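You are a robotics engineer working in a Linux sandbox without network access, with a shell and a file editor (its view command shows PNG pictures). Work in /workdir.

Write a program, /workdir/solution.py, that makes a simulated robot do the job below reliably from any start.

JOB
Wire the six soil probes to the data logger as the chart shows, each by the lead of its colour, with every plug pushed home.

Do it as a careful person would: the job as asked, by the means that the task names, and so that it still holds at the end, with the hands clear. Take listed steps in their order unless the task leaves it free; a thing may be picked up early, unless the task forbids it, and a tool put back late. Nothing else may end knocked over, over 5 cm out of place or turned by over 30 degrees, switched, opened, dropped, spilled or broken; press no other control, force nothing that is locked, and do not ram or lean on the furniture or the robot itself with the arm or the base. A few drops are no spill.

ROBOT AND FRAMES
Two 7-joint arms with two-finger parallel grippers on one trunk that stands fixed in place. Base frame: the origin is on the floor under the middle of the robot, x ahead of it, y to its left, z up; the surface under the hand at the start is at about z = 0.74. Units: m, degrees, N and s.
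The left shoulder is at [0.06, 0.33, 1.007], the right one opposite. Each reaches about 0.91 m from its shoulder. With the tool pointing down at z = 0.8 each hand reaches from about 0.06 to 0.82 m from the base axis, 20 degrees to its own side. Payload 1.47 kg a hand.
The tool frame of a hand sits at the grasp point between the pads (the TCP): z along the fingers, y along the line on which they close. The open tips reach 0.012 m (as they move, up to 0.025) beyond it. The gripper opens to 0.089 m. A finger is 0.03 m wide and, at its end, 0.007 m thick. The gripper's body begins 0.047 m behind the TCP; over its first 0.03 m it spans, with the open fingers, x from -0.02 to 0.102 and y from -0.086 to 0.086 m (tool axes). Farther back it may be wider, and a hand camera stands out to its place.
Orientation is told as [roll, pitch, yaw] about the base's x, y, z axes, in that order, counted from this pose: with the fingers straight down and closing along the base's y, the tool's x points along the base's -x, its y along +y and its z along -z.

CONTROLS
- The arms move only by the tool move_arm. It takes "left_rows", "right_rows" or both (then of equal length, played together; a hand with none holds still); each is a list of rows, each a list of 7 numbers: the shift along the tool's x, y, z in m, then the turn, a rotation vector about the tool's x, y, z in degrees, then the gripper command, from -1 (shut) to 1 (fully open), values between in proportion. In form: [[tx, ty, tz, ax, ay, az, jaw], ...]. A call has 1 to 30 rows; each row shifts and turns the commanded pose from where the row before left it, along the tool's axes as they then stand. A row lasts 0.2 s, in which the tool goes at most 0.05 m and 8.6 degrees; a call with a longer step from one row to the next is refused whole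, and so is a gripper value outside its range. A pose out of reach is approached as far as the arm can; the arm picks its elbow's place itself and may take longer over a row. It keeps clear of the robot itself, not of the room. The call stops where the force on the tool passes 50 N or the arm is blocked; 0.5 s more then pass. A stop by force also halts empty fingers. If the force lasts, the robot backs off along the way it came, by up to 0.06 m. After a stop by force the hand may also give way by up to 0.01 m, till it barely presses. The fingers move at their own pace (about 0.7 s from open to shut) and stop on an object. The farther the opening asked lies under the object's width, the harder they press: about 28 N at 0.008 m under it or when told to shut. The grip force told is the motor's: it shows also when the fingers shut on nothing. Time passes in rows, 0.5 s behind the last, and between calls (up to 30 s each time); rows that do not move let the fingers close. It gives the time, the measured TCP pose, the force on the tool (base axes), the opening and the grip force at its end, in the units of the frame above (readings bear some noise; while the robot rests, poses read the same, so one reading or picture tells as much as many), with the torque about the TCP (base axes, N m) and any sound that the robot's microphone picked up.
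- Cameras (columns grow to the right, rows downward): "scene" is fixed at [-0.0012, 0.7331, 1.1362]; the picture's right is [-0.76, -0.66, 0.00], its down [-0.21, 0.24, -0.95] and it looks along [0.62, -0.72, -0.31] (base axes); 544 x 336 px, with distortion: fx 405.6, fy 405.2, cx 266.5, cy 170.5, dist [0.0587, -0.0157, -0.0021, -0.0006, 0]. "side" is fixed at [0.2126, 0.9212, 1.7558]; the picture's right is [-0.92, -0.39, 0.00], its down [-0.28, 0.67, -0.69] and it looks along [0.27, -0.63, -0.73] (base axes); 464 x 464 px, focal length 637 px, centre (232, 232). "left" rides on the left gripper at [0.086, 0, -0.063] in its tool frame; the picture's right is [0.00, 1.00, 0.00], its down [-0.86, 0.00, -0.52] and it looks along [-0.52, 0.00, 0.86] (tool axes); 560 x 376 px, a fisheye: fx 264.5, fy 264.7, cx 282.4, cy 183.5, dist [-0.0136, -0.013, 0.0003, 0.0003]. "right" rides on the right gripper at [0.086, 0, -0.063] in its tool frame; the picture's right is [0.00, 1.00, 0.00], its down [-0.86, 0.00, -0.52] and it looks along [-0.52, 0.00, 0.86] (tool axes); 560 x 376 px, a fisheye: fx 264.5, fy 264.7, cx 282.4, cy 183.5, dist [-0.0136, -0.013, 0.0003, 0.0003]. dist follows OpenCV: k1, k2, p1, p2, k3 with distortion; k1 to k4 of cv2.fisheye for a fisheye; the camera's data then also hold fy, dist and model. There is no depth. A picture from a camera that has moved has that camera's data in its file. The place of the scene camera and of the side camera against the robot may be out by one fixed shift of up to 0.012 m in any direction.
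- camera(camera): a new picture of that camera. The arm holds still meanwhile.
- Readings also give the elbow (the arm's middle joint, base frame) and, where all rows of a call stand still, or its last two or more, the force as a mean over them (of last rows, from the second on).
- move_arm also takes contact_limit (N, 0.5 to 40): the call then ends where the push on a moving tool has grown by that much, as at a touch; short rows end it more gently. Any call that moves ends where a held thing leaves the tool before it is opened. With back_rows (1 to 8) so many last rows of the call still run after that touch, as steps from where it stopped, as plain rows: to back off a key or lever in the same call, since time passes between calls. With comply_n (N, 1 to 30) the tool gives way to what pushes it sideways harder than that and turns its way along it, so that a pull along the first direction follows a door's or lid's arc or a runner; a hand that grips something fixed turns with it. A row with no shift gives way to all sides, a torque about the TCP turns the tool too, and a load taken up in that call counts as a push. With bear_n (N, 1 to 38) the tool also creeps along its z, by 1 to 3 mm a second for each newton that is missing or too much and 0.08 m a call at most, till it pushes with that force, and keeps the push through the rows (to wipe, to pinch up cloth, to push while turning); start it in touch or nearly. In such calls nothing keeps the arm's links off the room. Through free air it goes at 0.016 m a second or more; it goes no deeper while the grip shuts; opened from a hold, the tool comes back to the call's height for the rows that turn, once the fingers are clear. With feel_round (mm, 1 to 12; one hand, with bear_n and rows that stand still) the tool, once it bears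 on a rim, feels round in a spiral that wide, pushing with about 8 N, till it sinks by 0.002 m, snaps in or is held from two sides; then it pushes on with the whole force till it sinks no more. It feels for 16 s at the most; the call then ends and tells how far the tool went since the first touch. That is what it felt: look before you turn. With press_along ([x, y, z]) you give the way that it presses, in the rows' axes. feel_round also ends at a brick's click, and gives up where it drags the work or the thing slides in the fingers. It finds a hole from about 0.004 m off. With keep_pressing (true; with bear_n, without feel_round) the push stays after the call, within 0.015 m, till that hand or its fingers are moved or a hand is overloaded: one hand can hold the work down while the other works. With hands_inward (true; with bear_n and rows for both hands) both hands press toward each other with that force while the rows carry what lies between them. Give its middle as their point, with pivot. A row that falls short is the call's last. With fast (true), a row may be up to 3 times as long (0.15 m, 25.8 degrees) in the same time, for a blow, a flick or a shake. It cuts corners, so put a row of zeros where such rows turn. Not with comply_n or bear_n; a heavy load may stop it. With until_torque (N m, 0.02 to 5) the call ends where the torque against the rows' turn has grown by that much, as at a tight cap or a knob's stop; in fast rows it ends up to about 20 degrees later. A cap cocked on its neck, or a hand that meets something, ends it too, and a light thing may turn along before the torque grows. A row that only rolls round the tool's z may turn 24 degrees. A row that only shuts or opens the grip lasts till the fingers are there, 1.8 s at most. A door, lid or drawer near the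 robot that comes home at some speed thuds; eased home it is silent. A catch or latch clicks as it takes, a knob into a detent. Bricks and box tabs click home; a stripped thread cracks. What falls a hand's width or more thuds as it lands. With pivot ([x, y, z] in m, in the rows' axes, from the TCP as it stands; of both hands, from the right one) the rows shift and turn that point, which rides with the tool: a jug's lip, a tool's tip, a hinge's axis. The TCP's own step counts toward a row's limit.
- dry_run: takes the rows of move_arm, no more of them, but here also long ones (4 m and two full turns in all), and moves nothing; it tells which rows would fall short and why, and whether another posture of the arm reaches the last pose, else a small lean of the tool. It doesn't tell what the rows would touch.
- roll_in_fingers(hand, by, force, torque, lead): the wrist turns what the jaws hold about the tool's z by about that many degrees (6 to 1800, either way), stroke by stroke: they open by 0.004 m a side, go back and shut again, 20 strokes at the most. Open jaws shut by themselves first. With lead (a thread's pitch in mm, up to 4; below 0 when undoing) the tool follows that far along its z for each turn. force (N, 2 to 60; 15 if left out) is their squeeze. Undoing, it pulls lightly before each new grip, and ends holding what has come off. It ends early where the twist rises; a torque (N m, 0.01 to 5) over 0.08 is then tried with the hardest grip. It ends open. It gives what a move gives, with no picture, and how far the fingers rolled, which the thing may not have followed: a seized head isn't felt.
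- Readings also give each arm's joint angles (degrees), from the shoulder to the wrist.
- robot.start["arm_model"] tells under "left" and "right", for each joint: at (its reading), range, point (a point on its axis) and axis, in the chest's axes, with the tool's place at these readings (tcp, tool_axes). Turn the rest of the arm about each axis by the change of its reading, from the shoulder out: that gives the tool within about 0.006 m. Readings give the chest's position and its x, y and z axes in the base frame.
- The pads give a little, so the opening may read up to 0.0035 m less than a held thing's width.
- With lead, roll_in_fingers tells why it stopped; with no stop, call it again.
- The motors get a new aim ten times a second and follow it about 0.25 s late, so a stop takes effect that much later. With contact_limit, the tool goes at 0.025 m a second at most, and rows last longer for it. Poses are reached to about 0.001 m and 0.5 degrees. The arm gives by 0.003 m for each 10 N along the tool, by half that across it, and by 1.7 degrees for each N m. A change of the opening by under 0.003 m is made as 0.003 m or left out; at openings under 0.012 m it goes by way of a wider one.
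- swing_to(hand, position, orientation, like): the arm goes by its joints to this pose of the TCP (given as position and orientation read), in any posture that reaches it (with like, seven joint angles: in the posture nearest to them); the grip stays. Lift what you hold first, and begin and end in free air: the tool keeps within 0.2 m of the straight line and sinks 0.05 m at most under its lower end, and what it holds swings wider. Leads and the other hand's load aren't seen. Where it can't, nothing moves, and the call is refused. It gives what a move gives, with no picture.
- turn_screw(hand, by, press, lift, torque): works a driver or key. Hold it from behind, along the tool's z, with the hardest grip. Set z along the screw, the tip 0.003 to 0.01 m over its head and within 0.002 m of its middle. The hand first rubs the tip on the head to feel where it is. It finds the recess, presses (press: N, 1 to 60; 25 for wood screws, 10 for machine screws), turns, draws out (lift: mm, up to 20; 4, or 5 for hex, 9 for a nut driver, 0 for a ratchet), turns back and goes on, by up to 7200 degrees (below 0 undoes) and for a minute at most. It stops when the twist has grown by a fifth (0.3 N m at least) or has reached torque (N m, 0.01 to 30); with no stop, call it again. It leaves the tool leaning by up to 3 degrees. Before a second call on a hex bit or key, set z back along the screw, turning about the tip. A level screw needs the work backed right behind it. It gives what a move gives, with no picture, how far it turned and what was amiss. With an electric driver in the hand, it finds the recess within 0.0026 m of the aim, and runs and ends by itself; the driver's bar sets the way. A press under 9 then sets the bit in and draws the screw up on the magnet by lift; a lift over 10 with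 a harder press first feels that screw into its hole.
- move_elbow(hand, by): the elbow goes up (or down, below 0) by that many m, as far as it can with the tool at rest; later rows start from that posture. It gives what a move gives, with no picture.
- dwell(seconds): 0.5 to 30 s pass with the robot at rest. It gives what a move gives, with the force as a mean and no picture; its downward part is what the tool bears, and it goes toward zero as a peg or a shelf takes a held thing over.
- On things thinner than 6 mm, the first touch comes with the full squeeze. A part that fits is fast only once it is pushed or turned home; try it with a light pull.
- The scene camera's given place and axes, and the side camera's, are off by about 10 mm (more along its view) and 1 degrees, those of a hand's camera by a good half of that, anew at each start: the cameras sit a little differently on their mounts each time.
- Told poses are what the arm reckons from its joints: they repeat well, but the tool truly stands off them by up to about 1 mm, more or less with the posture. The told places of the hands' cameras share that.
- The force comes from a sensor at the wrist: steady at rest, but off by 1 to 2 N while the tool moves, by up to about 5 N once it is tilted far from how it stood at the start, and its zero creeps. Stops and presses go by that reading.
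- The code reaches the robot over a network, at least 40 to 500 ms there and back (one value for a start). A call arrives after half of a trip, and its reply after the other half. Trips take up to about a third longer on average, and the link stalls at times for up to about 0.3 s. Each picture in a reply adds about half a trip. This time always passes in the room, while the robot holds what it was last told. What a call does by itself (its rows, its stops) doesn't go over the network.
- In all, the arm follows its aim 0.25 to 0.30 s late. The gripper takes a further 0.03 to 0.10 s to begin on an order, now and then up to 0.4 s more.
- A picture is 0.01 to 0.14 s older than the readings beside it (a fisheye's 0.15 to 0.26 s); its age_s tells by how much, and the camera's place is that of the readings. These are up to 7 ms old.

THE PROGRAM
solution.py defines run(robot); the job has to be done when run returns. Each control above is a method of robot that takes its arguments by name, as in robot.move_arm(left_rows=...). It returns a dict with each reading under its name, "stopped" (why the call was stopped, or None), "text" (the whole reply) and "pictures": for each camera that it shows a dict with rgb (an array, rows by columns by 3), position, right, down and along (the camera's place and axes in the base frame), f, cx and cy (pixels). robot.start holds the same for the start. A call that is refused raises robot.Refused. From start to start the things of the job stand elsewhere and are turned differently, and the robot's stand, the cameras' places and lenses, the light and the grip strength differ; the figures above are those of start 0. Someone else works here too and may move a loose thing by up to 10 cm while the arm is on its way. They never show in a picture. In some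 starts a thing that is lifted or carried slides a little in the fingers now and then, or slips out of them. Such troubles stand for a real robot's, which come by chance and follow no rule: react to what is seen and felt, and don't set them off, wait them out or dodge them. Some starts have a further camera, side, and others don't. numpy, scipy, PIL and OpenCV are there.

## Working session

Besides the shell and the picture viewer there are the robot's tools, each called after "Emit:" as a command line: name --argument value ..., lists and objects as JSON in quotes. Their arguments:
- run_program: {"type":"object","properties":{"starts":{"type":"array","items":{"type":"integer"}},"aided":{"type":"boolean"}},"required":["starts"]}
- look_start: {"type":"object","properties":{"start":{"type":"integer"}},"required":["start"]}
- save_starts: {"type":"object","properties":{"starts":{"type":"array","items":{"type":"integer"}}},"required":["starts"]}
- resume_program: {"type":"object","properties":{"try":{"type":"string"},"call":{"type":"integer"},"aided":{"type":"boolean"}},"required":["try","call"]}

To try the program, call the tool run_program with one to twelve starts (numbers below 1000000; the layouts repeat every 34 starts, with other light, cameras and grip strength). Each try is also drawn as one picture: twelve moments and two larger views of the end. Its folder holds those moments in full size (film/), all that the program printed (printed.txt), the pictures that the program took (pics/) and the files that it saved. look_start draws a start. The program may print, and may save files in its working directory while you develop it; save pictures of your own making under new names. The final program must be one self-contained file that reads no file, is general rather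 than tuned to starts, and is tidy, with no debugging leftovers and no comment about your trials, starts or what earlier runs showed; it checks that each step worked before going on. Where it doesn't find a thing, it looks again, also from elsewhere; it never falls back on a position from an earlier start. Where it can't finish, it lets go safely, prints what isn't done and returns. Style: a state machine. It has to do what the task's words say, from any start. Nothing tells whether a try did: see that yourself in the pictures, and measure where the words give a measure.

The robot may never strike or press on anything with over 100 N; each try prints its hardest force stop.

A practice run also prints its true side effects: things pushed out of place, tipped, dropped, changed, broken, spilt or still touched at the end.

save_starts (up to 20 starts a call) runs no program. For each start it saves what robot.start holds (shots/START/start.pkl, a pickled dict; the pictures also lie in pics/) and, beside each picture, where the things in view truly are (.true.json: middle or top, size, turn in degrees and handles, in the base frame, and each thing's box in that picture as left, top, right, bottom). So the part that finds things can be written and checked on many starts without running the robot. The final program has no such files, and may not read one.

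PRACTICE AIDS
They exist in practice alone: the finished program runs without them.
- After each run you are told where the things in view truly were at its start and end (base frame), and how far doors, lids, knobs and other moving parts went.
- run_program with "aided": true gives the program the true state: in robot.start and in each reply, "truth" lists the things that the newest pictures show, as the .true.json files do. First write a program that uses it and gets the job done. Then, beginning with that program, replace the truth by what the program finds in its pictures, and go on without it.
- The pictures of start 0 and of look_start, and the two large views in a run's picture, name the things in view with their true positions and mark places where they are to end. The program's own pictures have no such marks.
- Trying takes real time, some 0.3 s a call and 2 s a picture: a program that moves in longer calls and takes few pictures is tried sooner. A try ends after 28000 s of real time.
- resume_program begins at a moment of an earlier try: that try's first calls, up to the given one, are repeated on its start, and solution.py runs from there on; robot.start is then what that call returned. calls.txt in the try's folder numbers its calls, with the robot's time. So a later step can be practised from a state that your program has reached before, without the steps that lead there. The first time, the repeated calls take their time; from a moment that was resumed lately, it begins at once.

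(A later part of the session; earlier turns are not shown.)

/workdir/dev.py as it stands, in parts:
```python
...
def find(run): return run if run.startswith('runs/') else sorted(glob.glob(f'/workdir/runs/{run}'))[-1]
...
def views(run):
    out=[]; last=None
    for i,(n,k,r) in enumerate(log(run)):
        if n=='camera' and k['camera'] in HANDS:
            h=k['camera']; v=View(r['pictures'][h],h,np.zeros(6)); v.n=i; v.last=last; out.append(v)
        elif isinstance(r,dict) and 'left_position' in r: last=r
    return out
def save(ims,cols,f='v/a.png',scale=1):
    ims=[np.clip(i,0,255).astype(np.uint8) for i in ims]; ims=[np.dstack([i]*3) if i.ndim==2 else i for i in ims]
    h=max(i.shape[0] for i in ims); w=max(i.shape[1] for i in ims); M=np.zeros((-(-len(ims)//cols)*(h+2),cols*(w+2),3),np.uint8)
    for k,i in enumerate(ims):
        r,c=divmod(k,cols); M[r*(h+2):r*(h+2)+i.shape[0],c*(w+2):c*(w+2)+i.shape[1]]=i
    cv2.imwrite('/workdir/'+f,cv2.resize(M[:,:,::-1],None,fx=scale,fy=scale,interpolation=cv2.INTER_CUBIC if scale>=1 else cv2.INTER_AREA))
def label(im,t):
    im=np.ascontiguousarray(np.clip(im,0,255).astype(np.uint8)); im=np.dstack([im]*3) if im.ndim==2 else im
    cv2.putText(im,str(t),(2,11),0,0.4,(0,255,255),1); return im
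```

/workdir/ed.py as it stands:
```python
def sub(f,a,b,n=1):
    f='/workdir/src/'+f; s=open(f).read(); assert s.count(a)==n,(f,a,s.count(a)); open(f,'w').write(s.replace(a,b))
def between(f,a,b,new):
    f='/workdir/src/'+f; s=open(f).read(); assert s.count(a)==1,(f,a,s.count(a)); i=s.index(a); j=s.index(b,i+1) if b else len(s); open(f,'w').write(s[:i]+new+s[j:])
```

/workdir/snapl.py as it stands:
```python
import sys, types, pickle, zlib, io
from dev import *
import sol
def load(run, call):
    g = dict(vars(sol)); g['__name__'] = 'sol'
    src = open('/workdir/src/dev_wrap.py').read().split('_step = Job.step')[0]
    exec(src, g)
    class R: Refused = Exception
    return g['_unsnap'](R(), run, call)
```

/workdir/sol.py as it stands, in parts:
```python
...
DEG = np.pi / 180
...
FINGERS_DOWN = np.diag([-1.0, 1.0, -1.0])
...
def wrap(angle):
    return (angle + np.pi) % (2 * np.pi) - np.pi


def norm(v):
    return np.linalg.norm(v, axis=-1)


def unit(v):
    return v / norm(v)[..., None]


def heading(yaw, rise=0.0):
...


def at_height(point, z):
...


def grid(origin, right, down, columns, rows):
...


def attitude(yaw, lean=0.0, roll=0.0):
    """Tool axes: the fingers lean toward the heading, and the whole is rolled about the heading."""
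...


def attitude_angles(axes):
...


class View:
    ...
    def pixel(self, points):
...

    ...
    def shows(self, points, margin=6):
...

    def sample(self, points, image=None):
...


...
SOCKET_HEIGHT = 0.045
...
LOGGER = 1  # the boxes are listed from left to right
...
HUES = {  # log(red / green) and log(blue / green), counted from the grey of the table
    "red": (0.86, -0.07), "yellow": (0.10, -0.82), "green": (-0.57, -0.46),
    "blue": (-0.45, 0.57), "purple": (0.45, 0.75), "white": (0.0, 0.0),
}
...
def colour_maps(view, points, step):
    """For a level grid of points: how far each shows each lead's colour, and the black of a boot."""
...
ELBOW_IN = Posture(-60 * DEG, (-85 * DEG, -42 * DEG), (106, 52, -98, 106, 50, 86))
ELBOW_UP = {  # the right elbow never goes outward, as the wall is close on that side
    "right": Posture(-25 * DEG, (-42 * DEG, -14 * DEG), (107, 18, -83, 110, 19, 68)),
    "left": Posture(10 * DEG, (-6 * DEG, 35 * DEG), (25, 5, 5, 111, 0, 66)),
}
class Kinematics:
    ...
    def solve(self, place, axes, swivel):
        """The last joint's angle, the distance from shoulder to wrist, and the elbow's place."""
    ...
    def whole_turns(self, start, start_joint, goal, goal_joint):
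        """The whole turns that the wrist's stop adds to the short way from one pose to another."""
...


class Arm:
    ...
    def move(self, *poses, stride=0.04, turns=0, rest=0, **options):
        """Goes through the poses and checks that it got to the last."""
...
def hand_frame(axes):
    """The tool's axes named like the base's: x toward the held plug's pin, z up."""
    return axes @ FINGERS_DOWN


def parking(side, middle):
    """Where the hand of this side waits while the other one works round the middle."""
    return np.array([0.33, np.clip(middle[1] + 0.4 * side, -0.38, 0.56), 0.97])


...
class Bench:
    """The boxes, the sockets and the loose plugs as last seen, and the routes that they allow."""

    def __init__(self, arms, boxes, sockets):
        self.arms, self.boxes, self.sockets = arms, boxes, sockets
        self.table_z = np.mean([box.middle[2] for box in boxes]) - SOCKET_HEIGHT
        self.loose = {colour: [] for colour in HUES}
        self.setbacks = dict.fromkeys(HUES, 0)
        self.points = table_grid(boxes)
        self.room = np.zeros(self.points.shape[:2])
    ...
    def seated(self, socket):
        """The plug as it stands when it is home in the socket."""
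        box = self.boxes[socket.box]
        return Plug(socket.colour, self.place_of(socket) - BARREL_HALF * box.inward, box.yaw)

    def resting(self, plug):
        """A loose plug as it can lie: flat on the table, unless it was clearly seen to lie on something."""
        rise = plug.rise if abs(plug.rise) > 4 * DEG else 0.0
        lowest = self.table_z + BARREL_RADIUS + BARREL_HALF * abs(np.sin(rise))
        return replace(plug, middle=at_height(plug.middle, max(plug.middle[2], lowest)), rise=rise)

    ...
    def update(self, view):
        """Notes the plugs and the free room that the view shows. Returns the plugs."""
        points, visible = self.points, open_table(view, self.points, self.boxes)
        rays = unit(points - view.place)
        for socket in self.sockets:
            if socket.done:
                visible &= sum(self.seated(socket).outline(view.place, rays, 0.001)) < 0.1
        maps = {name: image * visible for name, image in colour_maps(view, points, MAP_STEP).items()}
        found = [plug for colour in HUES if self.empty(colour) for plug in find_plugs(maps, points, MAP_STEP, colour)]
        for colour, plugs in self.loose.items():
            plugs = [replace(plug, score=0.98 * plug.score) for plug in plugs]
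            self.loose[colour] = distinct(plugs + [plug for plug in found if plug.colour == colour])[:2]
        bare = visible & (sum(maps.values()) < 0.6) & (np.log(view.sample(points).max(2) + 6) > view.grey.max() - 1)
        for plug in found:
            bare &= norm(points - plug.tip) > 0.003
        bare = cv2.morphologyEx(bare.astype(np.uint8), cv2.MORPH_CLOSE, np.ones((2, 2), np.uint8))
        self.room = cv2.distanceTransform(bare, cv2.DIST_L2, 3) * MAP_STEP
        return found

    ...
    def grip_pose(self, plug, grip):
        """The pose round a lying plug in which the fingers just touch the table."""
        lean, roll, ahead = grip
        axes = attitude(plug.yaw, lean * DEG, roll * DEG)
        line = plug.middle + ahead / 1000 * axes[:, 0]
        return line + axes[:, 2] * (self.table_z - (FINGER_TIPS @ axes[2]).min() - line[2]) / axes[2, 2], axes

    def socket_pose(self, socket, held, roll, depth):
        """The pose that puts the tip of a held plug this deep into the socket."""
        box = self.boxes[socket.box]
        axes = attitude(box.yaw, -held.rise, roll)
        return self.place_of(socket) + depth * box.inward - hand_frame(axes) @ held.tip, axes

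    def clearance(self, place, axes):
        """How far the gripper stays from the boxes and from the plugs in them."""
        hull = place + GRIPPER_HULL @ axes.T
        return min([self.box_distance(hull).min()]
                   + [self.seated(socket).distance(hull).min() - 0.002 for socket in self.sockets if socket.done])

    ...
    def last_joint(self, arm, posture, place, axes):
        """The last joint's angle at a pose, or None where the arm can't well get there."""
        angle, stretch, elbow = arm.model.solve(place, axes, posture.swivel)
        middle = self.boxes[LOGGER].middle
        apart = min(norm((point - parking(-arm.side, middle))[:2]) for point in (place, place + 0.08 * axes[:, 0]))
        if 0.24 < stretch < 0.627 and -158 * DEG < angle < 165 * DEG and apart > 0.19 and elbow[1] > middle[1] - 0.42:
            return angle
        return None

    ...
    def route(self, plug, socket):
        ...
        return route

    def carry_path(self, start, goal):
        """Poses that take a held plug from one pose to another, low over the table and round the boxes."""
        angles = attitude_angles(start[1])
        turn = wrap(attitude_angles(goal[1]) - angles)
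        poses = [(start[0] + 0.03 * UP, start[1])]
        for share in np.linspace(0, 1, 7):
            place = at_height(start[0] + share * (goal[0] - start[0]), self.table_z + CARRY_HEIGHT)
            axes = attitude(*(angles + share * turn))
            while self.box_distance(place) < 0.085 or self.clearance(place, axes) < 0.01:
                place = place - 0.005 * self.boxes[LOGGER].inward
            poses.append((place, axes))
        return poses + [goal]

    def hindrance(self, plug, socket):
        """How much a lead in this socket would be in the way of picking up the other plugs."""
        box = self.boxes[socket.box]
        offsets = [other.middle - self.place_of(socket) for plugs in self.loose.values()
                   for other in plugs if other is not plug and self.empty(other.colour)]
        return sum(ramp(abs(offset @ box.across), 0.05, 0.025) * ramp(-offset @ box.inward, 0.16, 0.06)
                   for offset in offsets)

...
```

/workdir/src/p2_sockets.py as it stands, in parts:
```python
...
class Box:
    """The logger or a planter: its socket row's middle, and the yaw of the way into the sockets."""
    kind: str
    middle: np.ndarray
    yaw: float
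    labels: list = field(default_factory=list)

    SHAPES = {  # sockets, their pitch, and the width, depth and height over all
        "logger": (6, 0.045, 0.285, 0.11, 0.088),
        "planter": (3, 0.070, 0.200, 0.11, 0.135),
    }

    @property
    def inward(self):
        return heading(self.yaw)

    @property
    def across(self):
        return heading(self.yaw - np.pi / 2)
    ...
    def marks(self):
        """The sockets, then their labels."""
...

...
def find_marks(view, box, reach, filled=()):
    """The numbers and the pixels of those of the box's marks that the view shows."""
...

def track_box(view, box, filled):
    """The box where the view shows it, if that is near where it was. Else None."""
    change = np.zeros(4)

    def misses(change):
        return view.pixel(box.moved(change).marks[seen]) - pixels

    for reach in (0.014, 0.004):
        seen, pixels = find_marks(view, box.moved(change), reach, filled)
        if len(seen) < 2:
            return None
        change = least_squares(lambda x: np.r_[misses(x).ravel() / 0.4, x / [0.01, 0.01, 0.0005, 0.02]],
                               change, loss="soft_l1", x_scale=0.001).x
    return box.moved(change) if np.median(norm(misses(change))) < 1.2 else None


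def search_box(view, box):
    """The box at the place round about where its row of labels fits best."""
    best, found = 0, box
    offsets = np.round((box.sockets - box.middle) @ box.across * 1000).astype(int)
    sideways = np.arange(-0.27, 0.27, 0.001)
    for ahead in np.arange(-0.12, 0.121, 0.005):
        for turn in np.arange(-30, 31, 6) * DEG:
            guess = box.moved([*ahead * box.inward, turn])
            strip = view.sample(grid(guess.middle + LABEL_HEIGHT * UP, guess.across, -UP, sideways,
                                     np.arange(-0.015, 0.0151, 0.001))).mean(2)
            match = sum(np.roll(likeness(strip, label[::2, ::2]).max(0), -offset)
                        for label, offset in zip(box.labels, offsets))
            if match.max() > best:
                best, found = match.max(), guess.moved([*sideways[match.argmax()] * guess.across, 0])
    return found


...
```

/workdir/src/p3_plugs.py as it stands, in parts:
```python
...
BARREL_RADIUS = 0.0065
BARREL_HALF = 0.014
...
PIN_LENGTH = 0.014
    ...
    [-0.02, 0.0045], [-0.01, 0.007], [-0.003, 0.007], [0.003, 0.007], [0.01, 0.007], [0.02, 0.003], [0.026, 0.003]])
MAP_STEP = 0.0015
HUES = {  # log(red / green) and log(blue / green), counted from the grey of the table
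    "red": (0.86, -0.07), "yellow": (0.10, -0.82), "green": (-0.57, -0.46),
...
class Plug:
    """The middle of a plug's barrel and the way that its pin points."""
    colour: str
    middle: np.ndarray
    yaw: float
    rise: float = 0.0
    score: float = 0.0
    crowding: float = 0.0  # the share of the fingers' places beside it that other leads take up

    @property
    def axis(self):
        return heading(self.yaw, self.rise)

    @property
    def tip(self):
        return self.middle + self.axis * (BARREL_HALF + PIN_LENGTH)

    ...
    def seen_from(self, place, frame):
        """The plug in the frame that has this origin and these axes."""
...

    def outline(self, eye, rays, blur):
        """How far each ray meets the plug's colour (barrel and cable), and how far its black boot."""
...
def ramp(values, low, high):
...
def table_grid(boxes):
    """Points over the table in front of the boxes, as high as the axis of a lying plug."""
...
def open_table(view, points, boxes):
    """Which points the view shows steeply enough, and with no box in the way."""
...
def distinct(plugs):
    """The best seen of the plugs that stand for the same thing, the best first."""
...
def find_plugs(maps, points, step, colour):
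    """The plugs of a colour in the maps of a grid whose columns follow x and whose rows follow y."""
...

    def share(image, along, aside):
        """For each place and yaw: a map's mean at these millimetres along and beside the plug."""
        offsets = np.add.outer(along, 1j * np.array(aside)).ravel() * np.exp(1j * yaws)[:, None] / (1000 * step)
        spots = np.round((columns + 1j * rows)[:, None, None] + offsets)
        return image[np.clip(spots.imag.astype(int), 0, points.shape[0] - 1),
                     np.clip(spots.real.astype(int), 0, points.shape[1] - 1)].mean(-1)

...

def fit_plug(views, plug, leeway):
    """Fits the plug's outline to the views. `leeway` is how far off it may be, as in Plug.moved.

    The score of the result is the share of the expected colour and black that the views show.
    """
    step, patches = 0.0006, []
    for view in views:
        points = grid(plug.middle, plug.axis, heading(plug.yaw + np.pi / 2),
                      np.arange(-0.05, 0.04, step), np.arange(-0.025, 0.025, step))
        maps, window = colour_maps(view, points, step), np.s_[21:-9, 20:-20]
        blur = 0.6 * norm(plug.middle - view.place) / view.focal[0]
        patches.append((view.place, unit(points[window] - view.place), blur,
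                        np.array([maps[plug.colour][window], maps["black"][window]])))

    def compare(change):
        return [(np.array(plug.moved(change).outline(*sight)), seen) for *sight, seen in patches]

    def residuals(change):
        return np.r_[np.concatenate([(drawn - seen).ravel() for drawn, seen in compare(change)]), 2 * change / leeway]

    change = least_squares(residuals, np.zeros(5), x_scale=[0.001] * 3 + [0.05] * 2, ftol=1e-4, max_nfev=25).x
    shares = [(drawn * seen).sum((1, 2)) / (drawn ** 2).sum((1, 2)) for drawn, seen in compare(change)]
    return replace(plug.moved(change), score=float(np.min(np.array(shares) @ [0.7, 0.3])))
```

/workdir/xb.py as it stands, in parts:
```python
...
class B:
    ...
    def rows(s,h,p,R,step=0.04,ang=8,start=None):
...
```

```bash
cd /workdir && cat > t21.py <<'E'
from snapl import *
ims=[]
for run, c in (('055_start25', 379), ('055_start0', 190), ('055_start36', 74), ('055_start25', 185)):
    V = {v.n: v for v in views(run)}; c = min(V, key=lambda n: abs(n - c)); ims.append(label(V[c].rgb[::-1, ::-1][:260], c))
save(ims, 2)
E
python t21.py
```

```text
(no output)
```

View /workdir/v/a.png

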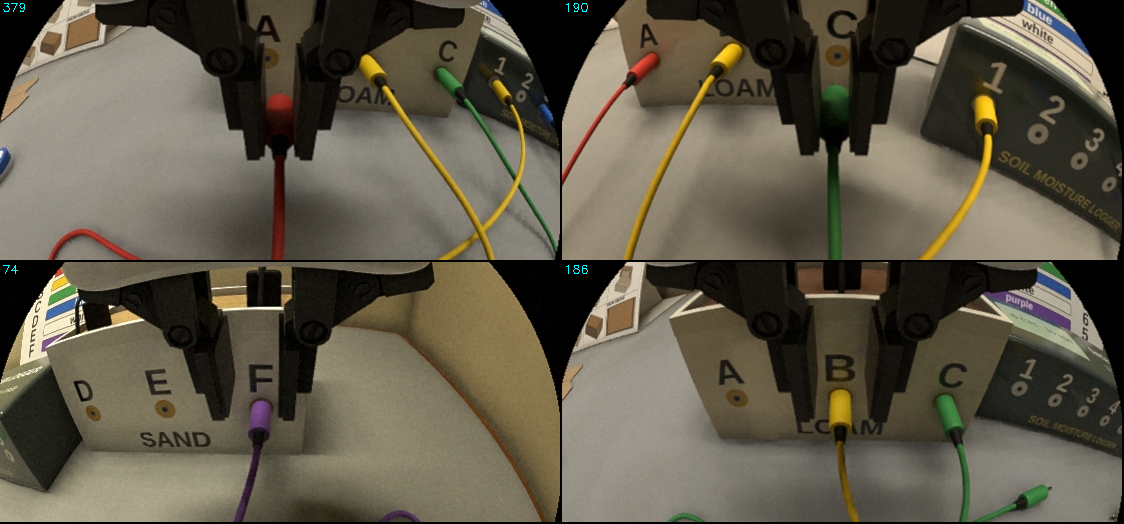

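```bash
cd /workdir
cat > t22.py <<'E'
from snapl import *
import re
SP=np.arange(-48,49,4)
for run in ('055_start0','055_start25','055_start29'):
    V = {v.n: v for v in views(run)}; n=0; seen=set()
    for l in open(find(run)+'/out.txt'):
        m=re.match(r'  #(\d+)',l)
        if m: n=int(m.group(1))
        if l.startswith(' == GRIP') and n<420:
            job,st=load(run,n); p=job.route.plug; v=job.overhead
            key=(p.colour,*np.round(p.middle[:2]*100))
            if key in seen: continue
            seen.add(key)
            pts=grid(p.middle,p.axis,heading(p.yaw+np.pi/2),np.arange(-0.06,0.0601,0.001),np.arange(-0.03,0.0301,0.001))
            M=colour_maps(v,pts,0.001); oth=sum(M[c] for c in HUES if c!=p.colour); nw=sum(M[c] for c in HUES if c not in (p.colour,'white'))
            f=lambda a:''.join('.123456789#'[int(min(10,x*10))] for x in a)
            on=lambda im:[im[28:33,60+k-2:60+k+2].mean() for k in SP]
            be=[np.r_[oth[12:22,60+k-2:60+k+2],oth[39:49,60+k-2:60+k+2]].mean() for k in SP]
            print(run[-2:],f'{n:3d} {p.colour:6s}',f(on(oth)),f(on(nw)),f(be))
E
python t22.py
```

```text
t0  40 purple .................1....... ......................... .........................
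t0  65 yellow ......................... ......................... .........................
t0  88 purple .................2....... ......................... .........................
t0 111 yellow .......................26 .......................26 .............11222211....
t0 134 white  ......................... ......................... .........................
t0 145 white  ........1................ ........1................ .........................
t0 155 red    ......................... ......................... .........................
t0 179 green  ......................... ......................... .........................
t0 197 green  ......................... ......................... .........................
t0 221 green  ......................... ......................... .........................
t0 256 green  ........1..........131.16 ........1..............11 ..............11111....2#
t0 280 white  ........1................ ........1................ .........................
t0 291 blue   .................1....... ......................... .........................
t0 324 blue   1................1....... 1........................ 1111111111..1..........1.
t0 357 blue   ........................5 ........................5 ..................131221.
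t0 393 red    ...........93......256652 ...........93......256652 ..11......4562..13.......
t0 403 red    ...........#2......468874 ...........#2......468874 .11.......4763..23.......
25  40 white  ......................... ......................... .........................
25  56 white  ........................7 ........................7 .........................
25  83 green  ......................... ......................... .........................
25 102 green  .................1....... ......................... .........................
25 127 purple .................3....... ......................... .........................
25 144 purple ......................... ......................... .........................
25 168 yellow .................4....... ......................... .........................
25 190 blue   ......................... ......................... 1........................
25 213 green  ......................... ......................... .........................
25 228 green  ......................... ......................... .........................
25 249 yellow ......................... ......................... 11111....................
25 286 blue   ......................... ......................... .........................
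25 308 white  31....................... 31....................... 233......................
25 323 white  ........................6 ........................6 ....................132..
25 344 purple 688642...........2....... ......................... ........112221...........
25 368 red    .................341..... ......................... ..........2321111........
25 385 red    ...1...............694... ...1...............694... .31.132........2321...123
25 402 red    ......................... ......................... .........................
25 419 red    1........................ 1........................ 23.......................
29  40 purple .................1....... ......................... ..111112111...1..........
29  57 yellow ......................... ......................... .........................
29  80 white  ......................... ......................... .........................
29 104 purple ......................... ......................... .........................
29 126 purple .................1....... ......................... ........1223333444421....
29 142 green  ......................... ......................... .........................
29 166 green  ......................... ......................... 1........................
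29 216 red    ......................... ......................... .........................
29 239 red    ......................... ......................... 11.1344444432111.........
29 265 red    ......................... ......................... .........................
29 288 red    ......................... ......................... .....112.................
29 315 yellow ......................... ......................... 222222222222211..........
29 332 yellow ......................... ......................... 931..122211..............
29 378 blue   ......................... ......................... 11111....................
29 400 blue   ......................... ......................... .........................
```

```bash
cd /workdir && mkdir -p bak/c6 && cp src/*.py bak/c6/ && cat > e1.py <<'E'
from ed import *
f='src/p3_plugs.py'
sub(f,'''MAP_STEP = 0.0015
''','''PLUG_SPAN = np.arange(-52, 53, 2)  # millimetres from the barrel's middle toward the pin
MAP_STEP = 0.0015
''')
sub(f,'''    crowding: float = 0.0  # the share of the fingers' places beside it that other leads take up
''','''    clutter: np.ndarray = field(default_factory=lambda: np.zeros(len(PLUG_SPAN)))  # how much other leads are in the way
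''')
between(f,'''    def share(image, along, aside):''','''def fit_plug(''','''    def samples(image, along, aside, places=np.s_[:], turns=np.s_[:]):
        """For each place and yaw: a map at these millimetres along and beside the plug."""
        offsets = np.multiply.outer(np.exp(1j * yaws[turns]), np.add.outer(along, 1j * np.array(aside))) / (1000 * step)
        spots = np.round(np.add.outer((columns + 1j * rows)[places], offsets))
        return image[np.clip(spots.imag.astype(int), 0, points.shape[0] - 1),
                     np.clip(spots.real.astype(int), 0, points.shape[1] - 1)]

    def share(image, along, aside):
        return samples(image, along, aside).mean((-2, -1))

    def clutter(place, turn):
        over, beside = (samples(others, PLUG_SPAN, aside, place, turn).mean(-1)
                        for aside in ([-2, 0, 2], [-17, -13, -9, 9, 13, 17]))
        return ramp(over, 0.5, 0.8) + 0.12 * beside

    barrel = share(own, np.linspace(-12, 12, 7), [-4, 0, 4])
    spill = (share(own, np.linspace(-12, 12, 5), [-11, 11]) + share(own, [-21, 21], [-5, 5])) / 2
    boot = 0.4 + 0.5 * ramp(share(maps["black"], [-22, -20, -18], [-1.5, 1.5]), 0.1, 0.7)
    scores = barrel * (1 - spill) * (boot + 0.1 * share(own, [-29, -33], [0]))
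    return distinct([Plug(colour, points[rows[i], columns[i]], wrap(yaws[k]), 0.0, scores[i, k], clutter(i, k))
                     for i, k in enumerate(scores.argmax(1)) if scores[i, k] > 0.5])


''')

f='src/p2_sockets.py'
between(f,'''def track_box(''','''def search_box(''','''def track_box(view, box, filled):
    """The box where the view shows it, if that is near where it was. Else None."""
    change = np.zeros(3)

    def moved(change):
        return box.moved(np.insert(change, 2, 0))

    def misses(change):
        return view.pixel(moved(change).marks[seen]) - pixels

    for reach in (0.014, 0.004):
        seen, pixels = find_marks(view, moved(change), reach, filled)
        if not seen:
            return None
        change = least_squares(lambda x: np.r_[misses(x).ravel() / 0.4, x / [0.005, 0.005, 0.01]],
                               change, loss="soft_l1", x_scale=0.001).x
    sure = len(seen) > 1 or norm(change[:2]) < 0.003
    return moved(change) if sure and np.median(norm(misses(change))) < 1.5 else None


''')
sub(f,'''    SHAPES = {  # sockets, their pitch, and the width, depth and height over all
        "logger": (6, 0.045, 0.285, 0.11, 0.088),
        "planter": (3, 0.070, 0.200, 0.11, 0.135),
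    }''','''    SHAPES = {  # sockets, their pitch, and the width, depth and height over all
        "logger": (6, 0.045, 0.285, 0.11, 0.088),
        "planter": (3, 0.070, 0.200, 0.11, 0.135),
    }''')
E
cat ed.py; python e1.py
```

```text
def sub(f,a,b,n=1):
    f='/workdir/src/'+f; s=open(f).read(); assert s.count(a)==n,(f,a,s.count(a)); open(f,'w').write(s.replace(a,b))
def between(f,a,b,new):
    f='/workdir/src/'+f; s=open(f).read(); assert s.count(a)==1,(f,a,s.count(a)); i=s.index(a); j=s.index(b,i+1) if b else len(s); open(f,'w').write(s[:i]+new+s[j:])Traceback (most recent call last):
  File "/workdir/e1.py", line 3, in <module>
    sub(f,'''MAP_STEP = 0.0015
    ~~~^^^^^^^^^^^^^^^^^^^^^^^
    ''','''PLUG_SPAN = np.arange(-52, 53, 2)  # millimetres from the barrel's middle toward the pin
    ^^^^^^^^^^^^^^^^^^^^^^^^^^^^^^^^^^^^^^^^^^^^^^^^^^^^^^^^^^^^^^^^^^^^^^^^^^^^^^^^^^^^^^^^^^^^^^^
    MAP_STEP = 0.0015
    ^^^^^^^^^^^^^^^^^
    ''')
    ^^^^
  File "/workdir/ed.py", line 2, in sub
    f='/workdir/src/'+f; s=open(f).read(); assert s.count(a)==n,(f,a,s.count(a)); open(f,'w').write(s.replace(a,b))
                           ~~~~^^^
FileNotFoundError: [Errno 2] No such file or directory: '/workdir/src/src/p3_plugs.py'
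```

```bash
cd /workdir && sed -i "s#f='src/#f='#" e1.py && python e1.py && cat > src/p6_plan.py <<'E'
# ---------------------------------------------------------------- what is where, and what to do next

GRIP_GAP = 0.022
CARRY_HEIGHT = 0.09
FINGER_DEPTH = 0.0245
FINGER_TIPS = np.array([[x, y * side, FINGER_DEPTH] for x in np.linspace(-0.016, 0.016, 9)
                        for y in (0.011, 0.0145, 0.018) for side in (1, -1)])
GRIPPER_SECTIONS = np.array([  # tool z, least and greatest x, half width
    [0.0245, -0.016, 0.016, 0.018], [0.011, -0.016, 0.016, 0.025], [-0.018, -0.016, 0.016, 0.027],
    [-0.032, -0.014, 0.014, 0.044], [-0.043, -0.007, 0.007, 0.062], [-0.05, -0.007, 0.007, 0.062],
    [-0.045, -0.024, 0.024, 0.048], [-0.065, -0.026, 0.026, 0.053], [-0.085, -0.028, 0.028, 0.05],
    [-0.105, -0.03, 0.03, 0.049], [-0.085, -0.055, -0.03, 0.018], [-0.05, 0.075, 0.108, 0.016]])
OPEN_HULL, SHUT_HULL = (np.array([[x, y * (half - closing * (z > -0.02)), z] for z, low, high, half in GRIPPER_SECTIONS
                                  for x in np.linspace(low, high, 3) for y in np.linspace(-1, 1, 5)])
                        for closing in (0, GRIP_GAP / 2))
LEAST_CLEARANCE = 0.005
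RAKE_ROLL, RAKE_STROKE = 38 * DEG, 0.045
SOCKET_ROLLS = np.radians([0, 7, -7, 14, -14])
RELAY_COST, RAKE_COST = 0.15, 0.25  # over that of the easiest way straight into a socket


@dataclass(frozen=True)
class Grip:
    """The fingers' lean and roll in degrees, and the barrel's place from the pads' middle in millimetres."""
    lean: int
    roll: int
    ahead: int
    aside: int = 0


# A firm grip lets the barrel's front stand out, so that it can be pushed home.
# A slight one, also on the boot or the pin, serves to lay the plug elsewhere.
FIRM_GRIPS = [Grip(lean, roll, 9) for lean, roll in ((7, 0), (7, 7), (7, -7), (12, 0), (7, 12), (7, -12))]
SLIGHT_GRIPS = [Grip(0, roll, ahead) for roll in (0, 7, -7, 12, -12, 16, -16, 20, -20)
                for ahead in (9, -5, 18, -16, 32, -32) if abs(roll) <= 12 or abs(ahead) < 20]


def hand_frame(axes):
    """The tool's axes named like the base's: x toward the held plug's pin, z up."""
    return axes @ FINGERS_DOWN


def parking(side, middle):
    """Where the hand of this side waits while the other one works round the middle."""
    return np.array([0.33, np.clip(middle[1] + 0.4 * side, -0.38, 0.56), 0.97])


@dataclass
class Route:
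    """A way to take a plug into a socket. With a spot, or with a stroke of the shut fingers that rakes it
    away from a box, it only gets the plug to a better place on the table."""
    arm: Arm
    posture: Posture
    plug: Plug
    pose: tuple  # of the hand, down at the plug
    cost: float
    grip: Grip = None
    socket: Socket = None
    roll: float = 0.0  # of the hand at the socket
    spot: Plug = None
    stroke: np.ndarray = None


def cheapest(routes):
    return min((route for route in routes if route is not None), key=lambda route: route.cost, default=None)


class Bench:
    """The boxes, the sockets and the loose plugs as last seen, and the routes that they allow."""

    def __init__(self, arms, boxes, sockets):
        self.arms, self.boxes, self.sockets = arms, boxes, sockets
        self.table_z = np.mean([box.middle[2] for box in boxes]) - SOCKET_HEIGHT
        self.loose = {colour: [] for colour in HUES}
        self.points = table_grid(boxes)
        self.room = np.zeros(self.points.shape[:2])
        self.front = boxes[LOGGER].middle[0]  # the table reaches at least this far toward the robot
        self.stance = None  # the arm at work and its posture
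        self.attempts = Counter()  # by colour, since its last plug went home
        self.missed_places = []  # where the fingers failed to get a plug
        self.missed_sockets = []  # where a plug failed to go in, and with which stance

    def place_of(self, socket):
        return self.boxes[socket.box].sockets[socket.number]

    def seated(self, socket):
        """The plug as it stands when it is home in the socket."""
        box = self.boxes[socket.box]
        return Plug(socket.colour, self.place_of(socket) - BARREL_HALF * box.inward, box.yaw)

    def resting(self, plug):
        """A loose plug as it can lie: flat on the table, unless it was clearly seen to lie on something."""
        rise = plug.rise if abs(plug.rise) > 4 * DEG else 0.0
        lowest = self.table_z + BARREL_RADIUS + BARREL_HALF * abs(np.sin(rise))
        return replace(plug, middle=at_height(plug.middle, max(plug.middle[2], lowest)), rise=rise)

    def empty(self, colour):
        return [socket for socket in self.sockets if socket.colour == colour and not socket.done]

    def filled(self, box):
        return [socket.number for socket in self.sockets if socket.box == box and socket.done]

    def box_distance(self, points):
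        return np.min([box.distance(points) for box in self.boxes], 0)

    def update(self, view):
        """Notes the plugs and the free room that the view shows. Returns the plugs."""
        points, visible = self.points, open_table(view, self.points, self.boxes)
        rays = unit(points - view.place)
        for socket in self.sockets:
            if socket.done:
                visible &= sum(self.seated(socket).outline(view.place, rays, 0.001)) < 0.1
        maps = {name: image * visible for name, image in colour_maps(view, points, MAP_STEP).items()}
        found = [plug for colour in HUES if self.empty(colour) for plug in find_plugs(maps, points, MAP_STEP, colour)]
        bare = visible & (sum(maps.values()) < 0.6) & (np.log(view.sample(points).max(2) + 6) > view.grey.max() - 1)
        for plug in found:
            bare &= norm(points - plug.tip) > 0.003
        bare = cv2.morphologyEx(bare.astype(np.uint8), cv2.MORPH_CLOSE, np.ones((2, 2), np.uint8))
        self.room = cv2.distanceTransform(bare, cv2.DIST_L2, 3) * MAP_STEP
        for colour, plugs in self.loose.items():
            plugs = [replace(plug, score=0.9 * plug.score) for plug in plugs
                     if self.room.flat[norm(points - plug.middle).argmin()] < 0.003]
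            self.loose[colour] = distinct(plugs + [plug for plug in found if plug.colour == colour])[:2]
        return found

    def forget(self, plug):
        self.loose[plug.colour] = [other for other in self.loose[plug.colour]
                                   if norm(other.middle - plug.middle) > PLUG_SPACING]

    def note(self, plug):
        self.forget(plug)
        self.loose[plug.colour].insert(0, plug)

    def neighbours(self, plug):
        return [other for colour, plugs in self.loose.items() for other in plugs
                if self.empty(colour) and PLUG_SPACING < norm(other.middle - plug.middle) < 0.07]

    # ------------------------------------------------------------ poses of the hand

    def grip_pose(self, plug, grip):
        """The pose round a lying plug in which the fingers just touch the table."""
        axes = attitude(plug.yaw, grip.lean * DEG + plug.rise, grip.roll * DEG)
        line = plug.middle + axes[:, :2] @ [grip.ahead, grip.aside] / 1000
        return line + axes[:, 2] * (self.table_z - (FINGER_TIPS @ axes[2]).min() - line[2]) / axes[2, 2], axes

    def socket_pose(self, socket, held, roll, depth):
        """The pose that puts the tip of a held plug this deep into the socket."""
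        box = self.boxes[socket.box]
        axes = attitude(box.yaw, -held.rise, roll)
        return self.place_of(socket) + depth * box.inward - hand_frame(axes) @ held.tip, axes

    def clearance(self, place, axes, hull=OPEN_HULL):
        """How far the gripper stays from the boxes and from the plugs in them."""
        hull = place + hull @ axes.T
        return min([self.box_distance(hull).min()]
                   + [self.seated(socket).distance(hull).min() - 0.001 for socket in self.sockets if socket.done])

    def finger_room(self, plug, grip):
        """How far the fingers stay from this plug and from its neighbours when they come down round it."""
        place, axes = self.grip_pose(plug, grip)
        tips = place + FINGER_TIPS @ axes.T
        tips[:, 2] = plug.middle[2]
        own = plug.distance(tips).min() + 0.003 * abs(grip.roll) / 10
        return min([own] + [other.distance(tips).min() for other in self.neighbours(plug)])

    def last_joint(self, arm, posture, place, axes):
        """The last joint's angle at a pose, or None where the arm can't well get there."""
        angle, stretch, elbow = arm.model.solve(place, axes, posture.swivel)
        middle = self.boxes[LOGGER].middle
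        apart = min(norm((point - parking(-arm.side, middle))[:2]) for point in (place, place + 0.08 * axes[:, 0]))
        if 0.24 < stretch < 0.627 and -158 * DEG < angle < 165 * DEG and apart > 0.19 and elbow[1] > middle[1] - 0.42:
            return angle
        return None

    def joins(self, route, goal):
        """Whether the arm gets from the plug to a pose, turning the hand the short way."""
        joints = [self.last_joint(route.arm, route.posture, *pose) for pose in (route.pose, goal)]
        return None not in joints and route.arm.model.whole_turns(route.pose, joints[0], goal, joints[1]) == 0

    # ------------------------------------------------------------ routes

    def stances(self, plug, pose, cost, **details):
        """A route for each arm and posture that reaches the pose."""
        tips = pose[0] + FINGER_DEPTH * pose[1][:, 2]
        cost += sum(0.2 * ramp(norm(tips - place), 0.03, 0.005) for place in self.missed_places)
        return [Route(arm, posture, plug, pose, cost + 0.008 * ((arm, posture) != self.stance), **details)
                for arm in self.arms.values() for posture in (ELBOW_UP[arm.hand], ELBOW_IN)
                if self.last_joint(arm, posture, *pose) is not None]

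    def takes(self, plug, grips):
        """The ways to take hold of a plug, the cheapest first."""
        takes = []
        for grip in grips:
            tightness = {aside: 40 * max(0, 0.002 - self.finger_room(plug, replace(grip, aside=aside))) + 0.002 * abs(aside)
                         for aside in ((0, 2, -2, 4, -4, 6, -6) if self.neighbours(plug) else (0,))}
            grip = replace(grip, aside=min(tightness, key=tightness.get))
            pose = self.grip_pose(plug, grip)
            if self.clearance(*pose) > LEAST_CLEARANCE:
                cost = (0.002 * (grip.lean + abs(grip.roll) + abs(grip.ahead - 9)) + tightness[grip.aside]
                        + 0.4 * plug.clutter[np.abs(PLUG_SPAN + grip.ahead) < 20].max())
                takes += self.stances(plug, pose, cost, grip=grip)
        return sorted(takes, key=lambda take: take.cost)

    def into_socket(self, take, socket):
        """The take as a route to the socket, if the arm gets there with room to twist the plug. Else None."""
        held = take.plug.seen_from(take.pose[0], hand_frame(take.pose[1]))
        for roll in SOCKET_ROLLS:
            home, *twisted = (self.socket_pose(socket, held, roll + turn * DEG, PIN_LENGTH + 0.006)
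                              for turn in (0, TWIST_SWING, -TWIST_SWING))
            if self.joins(take, home):
                angle, stretch = np.abs([take.arm.model.solve(*pose, take.posture.swivel)[:2] for pose in twisted]).max(0)
                if stretch < 0.638 and angle < 170 * DEG:
                    misses = self.missed_sockets.count((socket, take.arm, take.posture))
                    cost = 0.15 * abs(roll) + max(0, angle / DEG - 150) / 1000 + max(0, stretch - 0.62) + 0.06 * misses
                    return replace(take, socket=socket, roll=roll, cost=take.cost + cost)
        return None

    def direct_route(self, plug, socket):
        best = None
        for take in self.takes(plug, FIRM_GRIPS):
            if best is None or take.cost < best.cost:
                best = cheapest([best, self.into_socket(take, socket)])
        return best

    def spots(self, plug):
        """Places and headings in which the plug could be laid down, the handiest first."""
        points, room = self.points[::16, ::16].reshape(-1, 3), self.room[::16, ::16].ravel()
        usable = (self.box_distance(points) > 0.085) & (points[:, 0] > self.front) & (room > 0.006)
        for other in self.sockets:
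            if other.colour == plug.colour and other.done:
                usable &= norm(points - self.place_of(other)) < 0.42
        spots = [(abs(norm(point - plug.middle) - 0.04) + 0.04 * abs(turn) + 8 * max(0, 0.032 - free),
                  Plug(plug.colour, point, wrap(plug.yaw + turn), score=1.0))
                 for point, free in zip(points[usable], room[usable]) for turn in np.arange(-150, 151, 30) * DEG]
        return [spot for _, spot in sorted(spots, key=lambda entry: entry[0])[:500]]

    def relay_route(self, takes, socket):
        """A route by one of the best takes to a free spot from which the plug can go straight to the socket."""
        takes = [take for take in takes if take.cost < takes[0].cost + 0.03][:6]
        for spot in self.spots(takes[0].plug) if takes else ():
            take = next((take for take in takes if self.joins(take, self.grip_pose(spot, take.grip))), None)
            onward = (self.direct_route(replace(spot, yaw=spot.yaw + spring), socket) for spring in (-0.2, 0.2))
            if take and all(route and route.cost < RELAY_COST for route in onward):
                return replace(take, socket=socket, spot=spot, cost=take.cost + RELAY_COST)
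        return None

    def rake_route(self, plug, socket):
        """A route that brings the shut fingers down between a box and a plug that lies close to it."""
        box, routes = min(self.boxes, key=lambda box: box.distance(plug.middle)), []
        for side in (1, -1) if box.distance(plug.middle) < 0.06 else ():
            axes = attitude(box.yaw + side * np.pi / 2, 0, -side * RAKE_ROLL)
            edge = axes @ [0, side * 0.007, FINGER_DEPTH]
            behind = [at_height(plug.middle + distance * box.inward, self.table_z) - edge
                      for distance in np.arange(0.018, 0.001, -0.002)]
            place = next((place for place in behind if self.clearance(place, axes, SHUT_HULL) > LEAST_CLEARANCE), None)
            if place is not None:
                routes += self.stances(plug, (place, axes), RAKE_COST, socket=socket, stroke=-RAKE_STROKE * box.inward)
        return cheapest(route for route in routes if self.joins(route, (route.pose[0] + route.stroke, route.pose[1])))

    def route(self, plug, socket):
        """The cheapest route for the plug, or None."""
        direct = self.direct_route(plug, socket)
        if direct and direct.cost < RELAY_COST:
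            return direct
        return cheapest([direct, self.relay_route(self.takes(plug, SLIGHT_GRIPS), socket), self.rake_route(plug, socket)])

    def carry_path(self, start, goal):
        """Poses that take a held plug from one pose to another, low over the table and round the boxes."""
        angles = attitude_angles(start[1])
        turn = wrap(attitude_angles(goal[1]) - angles)
        poses = [(at_height(start[0], max(start[0][2], self.table_z + 0.055)), start[1])]
        for share in np.linspace(0, 1, 7):
            place = at_height(start[0] + share * (goal[0] - start[0]), self.table_z + CARRY_HEIGHT)
            axes = attitude(*(angles + share * turn))
            while self.box_distance(place) < 0.085 or self.clearance(place, axes) < 0.01:
                place = place - 0.005 * self.boxes[LOGGER].inward
            poses.append((place, axes))
        return poses + [goal]

    def hindrance(self, plug, socket):
        """How much a lead in this socket would be in the way of picking up the other plugs."""
        box = self.boxes[socket.box]
        offsets = [other.middle - self.place_of(socket) for plugs in self.loose.values()
                   for other in plugs if other is not plug and self.empty(other.colour)]
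        return sum(ramp(abs(offset @ box.across), 0.05, 0.025) * ramp(-offset @ box.inward, 0.16, 0.06)
                   for offset in offsets)

    def next_route(self):
        """The route to take next, or None. First comes what lies near the boxes and is easy to get."""
        moves = []
        for colour, plugs in self.loose.items():
            sockets = self.empty(colour)
            plugs = plugs[:len(sockets)]
            effort = [[min(getattr(self.direct_route(plug, socket), "cost", 1), RELAY_COST) for socket in sockets]
                      for plug in plugs]
            for i, j in np.ndindex(len(plugs), len(sockets)):
                plug, socket = plugs[i], sockets[j]
                regret = effort[i][j] + effort[1 - i][1 - j] - effort[i][1 - j] - effort[1 - i][j] if len(plugs) > 1 else 0
                moves.append((min(self.box_distance(plug.middle), 0.16) + max(regret, 0) + 0.03 * len(sockets)
                              + 0.15 * self.hindrance(plug, socket) + 0.2 * effort[i][j] + 0.02 * self.attempts[colour]
                              + 0.05 * norm(self.place_of(socket) - plug.middle), plug, socket))
        routes = (self.route(plug, socket) for _, plug, socket in sorted(moves, key=lambda move: move[0]))
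        return next((route for route in routes if route), None)


E
cat src/p4_chart.py | head -30; grep -n "0.0125" src/p3_plugs.py
```

```text
# ---------------------------------------------------------------- the chart

@dataclass
class Socket:
    """A socket by its box and its number on that box, and the colour of the lead that belongs in it."""
    box: int
    number: int
    colour: str
    done: bool = False


def chart_rows(view, logger):
    """Guesses at the two ends of each colour's bar on the chart, and at the step from row to row.

    The white bar hardly shows, so there is one guess for each row that is left for it.
    """
    step = 0.001
    points = grid(at_height(logger.middle + 0.13 * logger.inward, TABLE_Z), heading(-np.pi / 2),
                  -heading(0, 60 * DEG), np.arange(-0.32, 0.32, step), np.arange(-0.4, -0.04, step))
    maps, bars = colour_maps(view, points, step), {}
    for colour in [name for name in HUES if name != "white"]:
        mask = cv2.morphologyEx((maps[colour] > 0.7).astype(np.uint8), cv2.MORPH_OPEN, np.ones((7, 25), np.uint8))
        mask = cv2.morphologyEx(mask, cv2.MORPH_CLOSE, np.ones((1, 75), np.uint8))
        _, labels, sizes, _ = cv2.connectedComponentsWithStats(mask)
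        for label, (left, _, width, height, area) in enumerate(sizes):
            if 150 < width < 270 and 10 < area / width < 30 and height < 45:
                rows, columns = np.nonzero(labels == label)
                ends = np.array([left, left + width - 1])
                bars[colour] = points[np.polyval(np.polyfit(columns, rows, 1), ends).round().astype(int), ends]
    if len(bars) < len(HUES) - 1:
120:        if all(norm(plug.middle - other.middle) > 0.0125 for other in kept):
```

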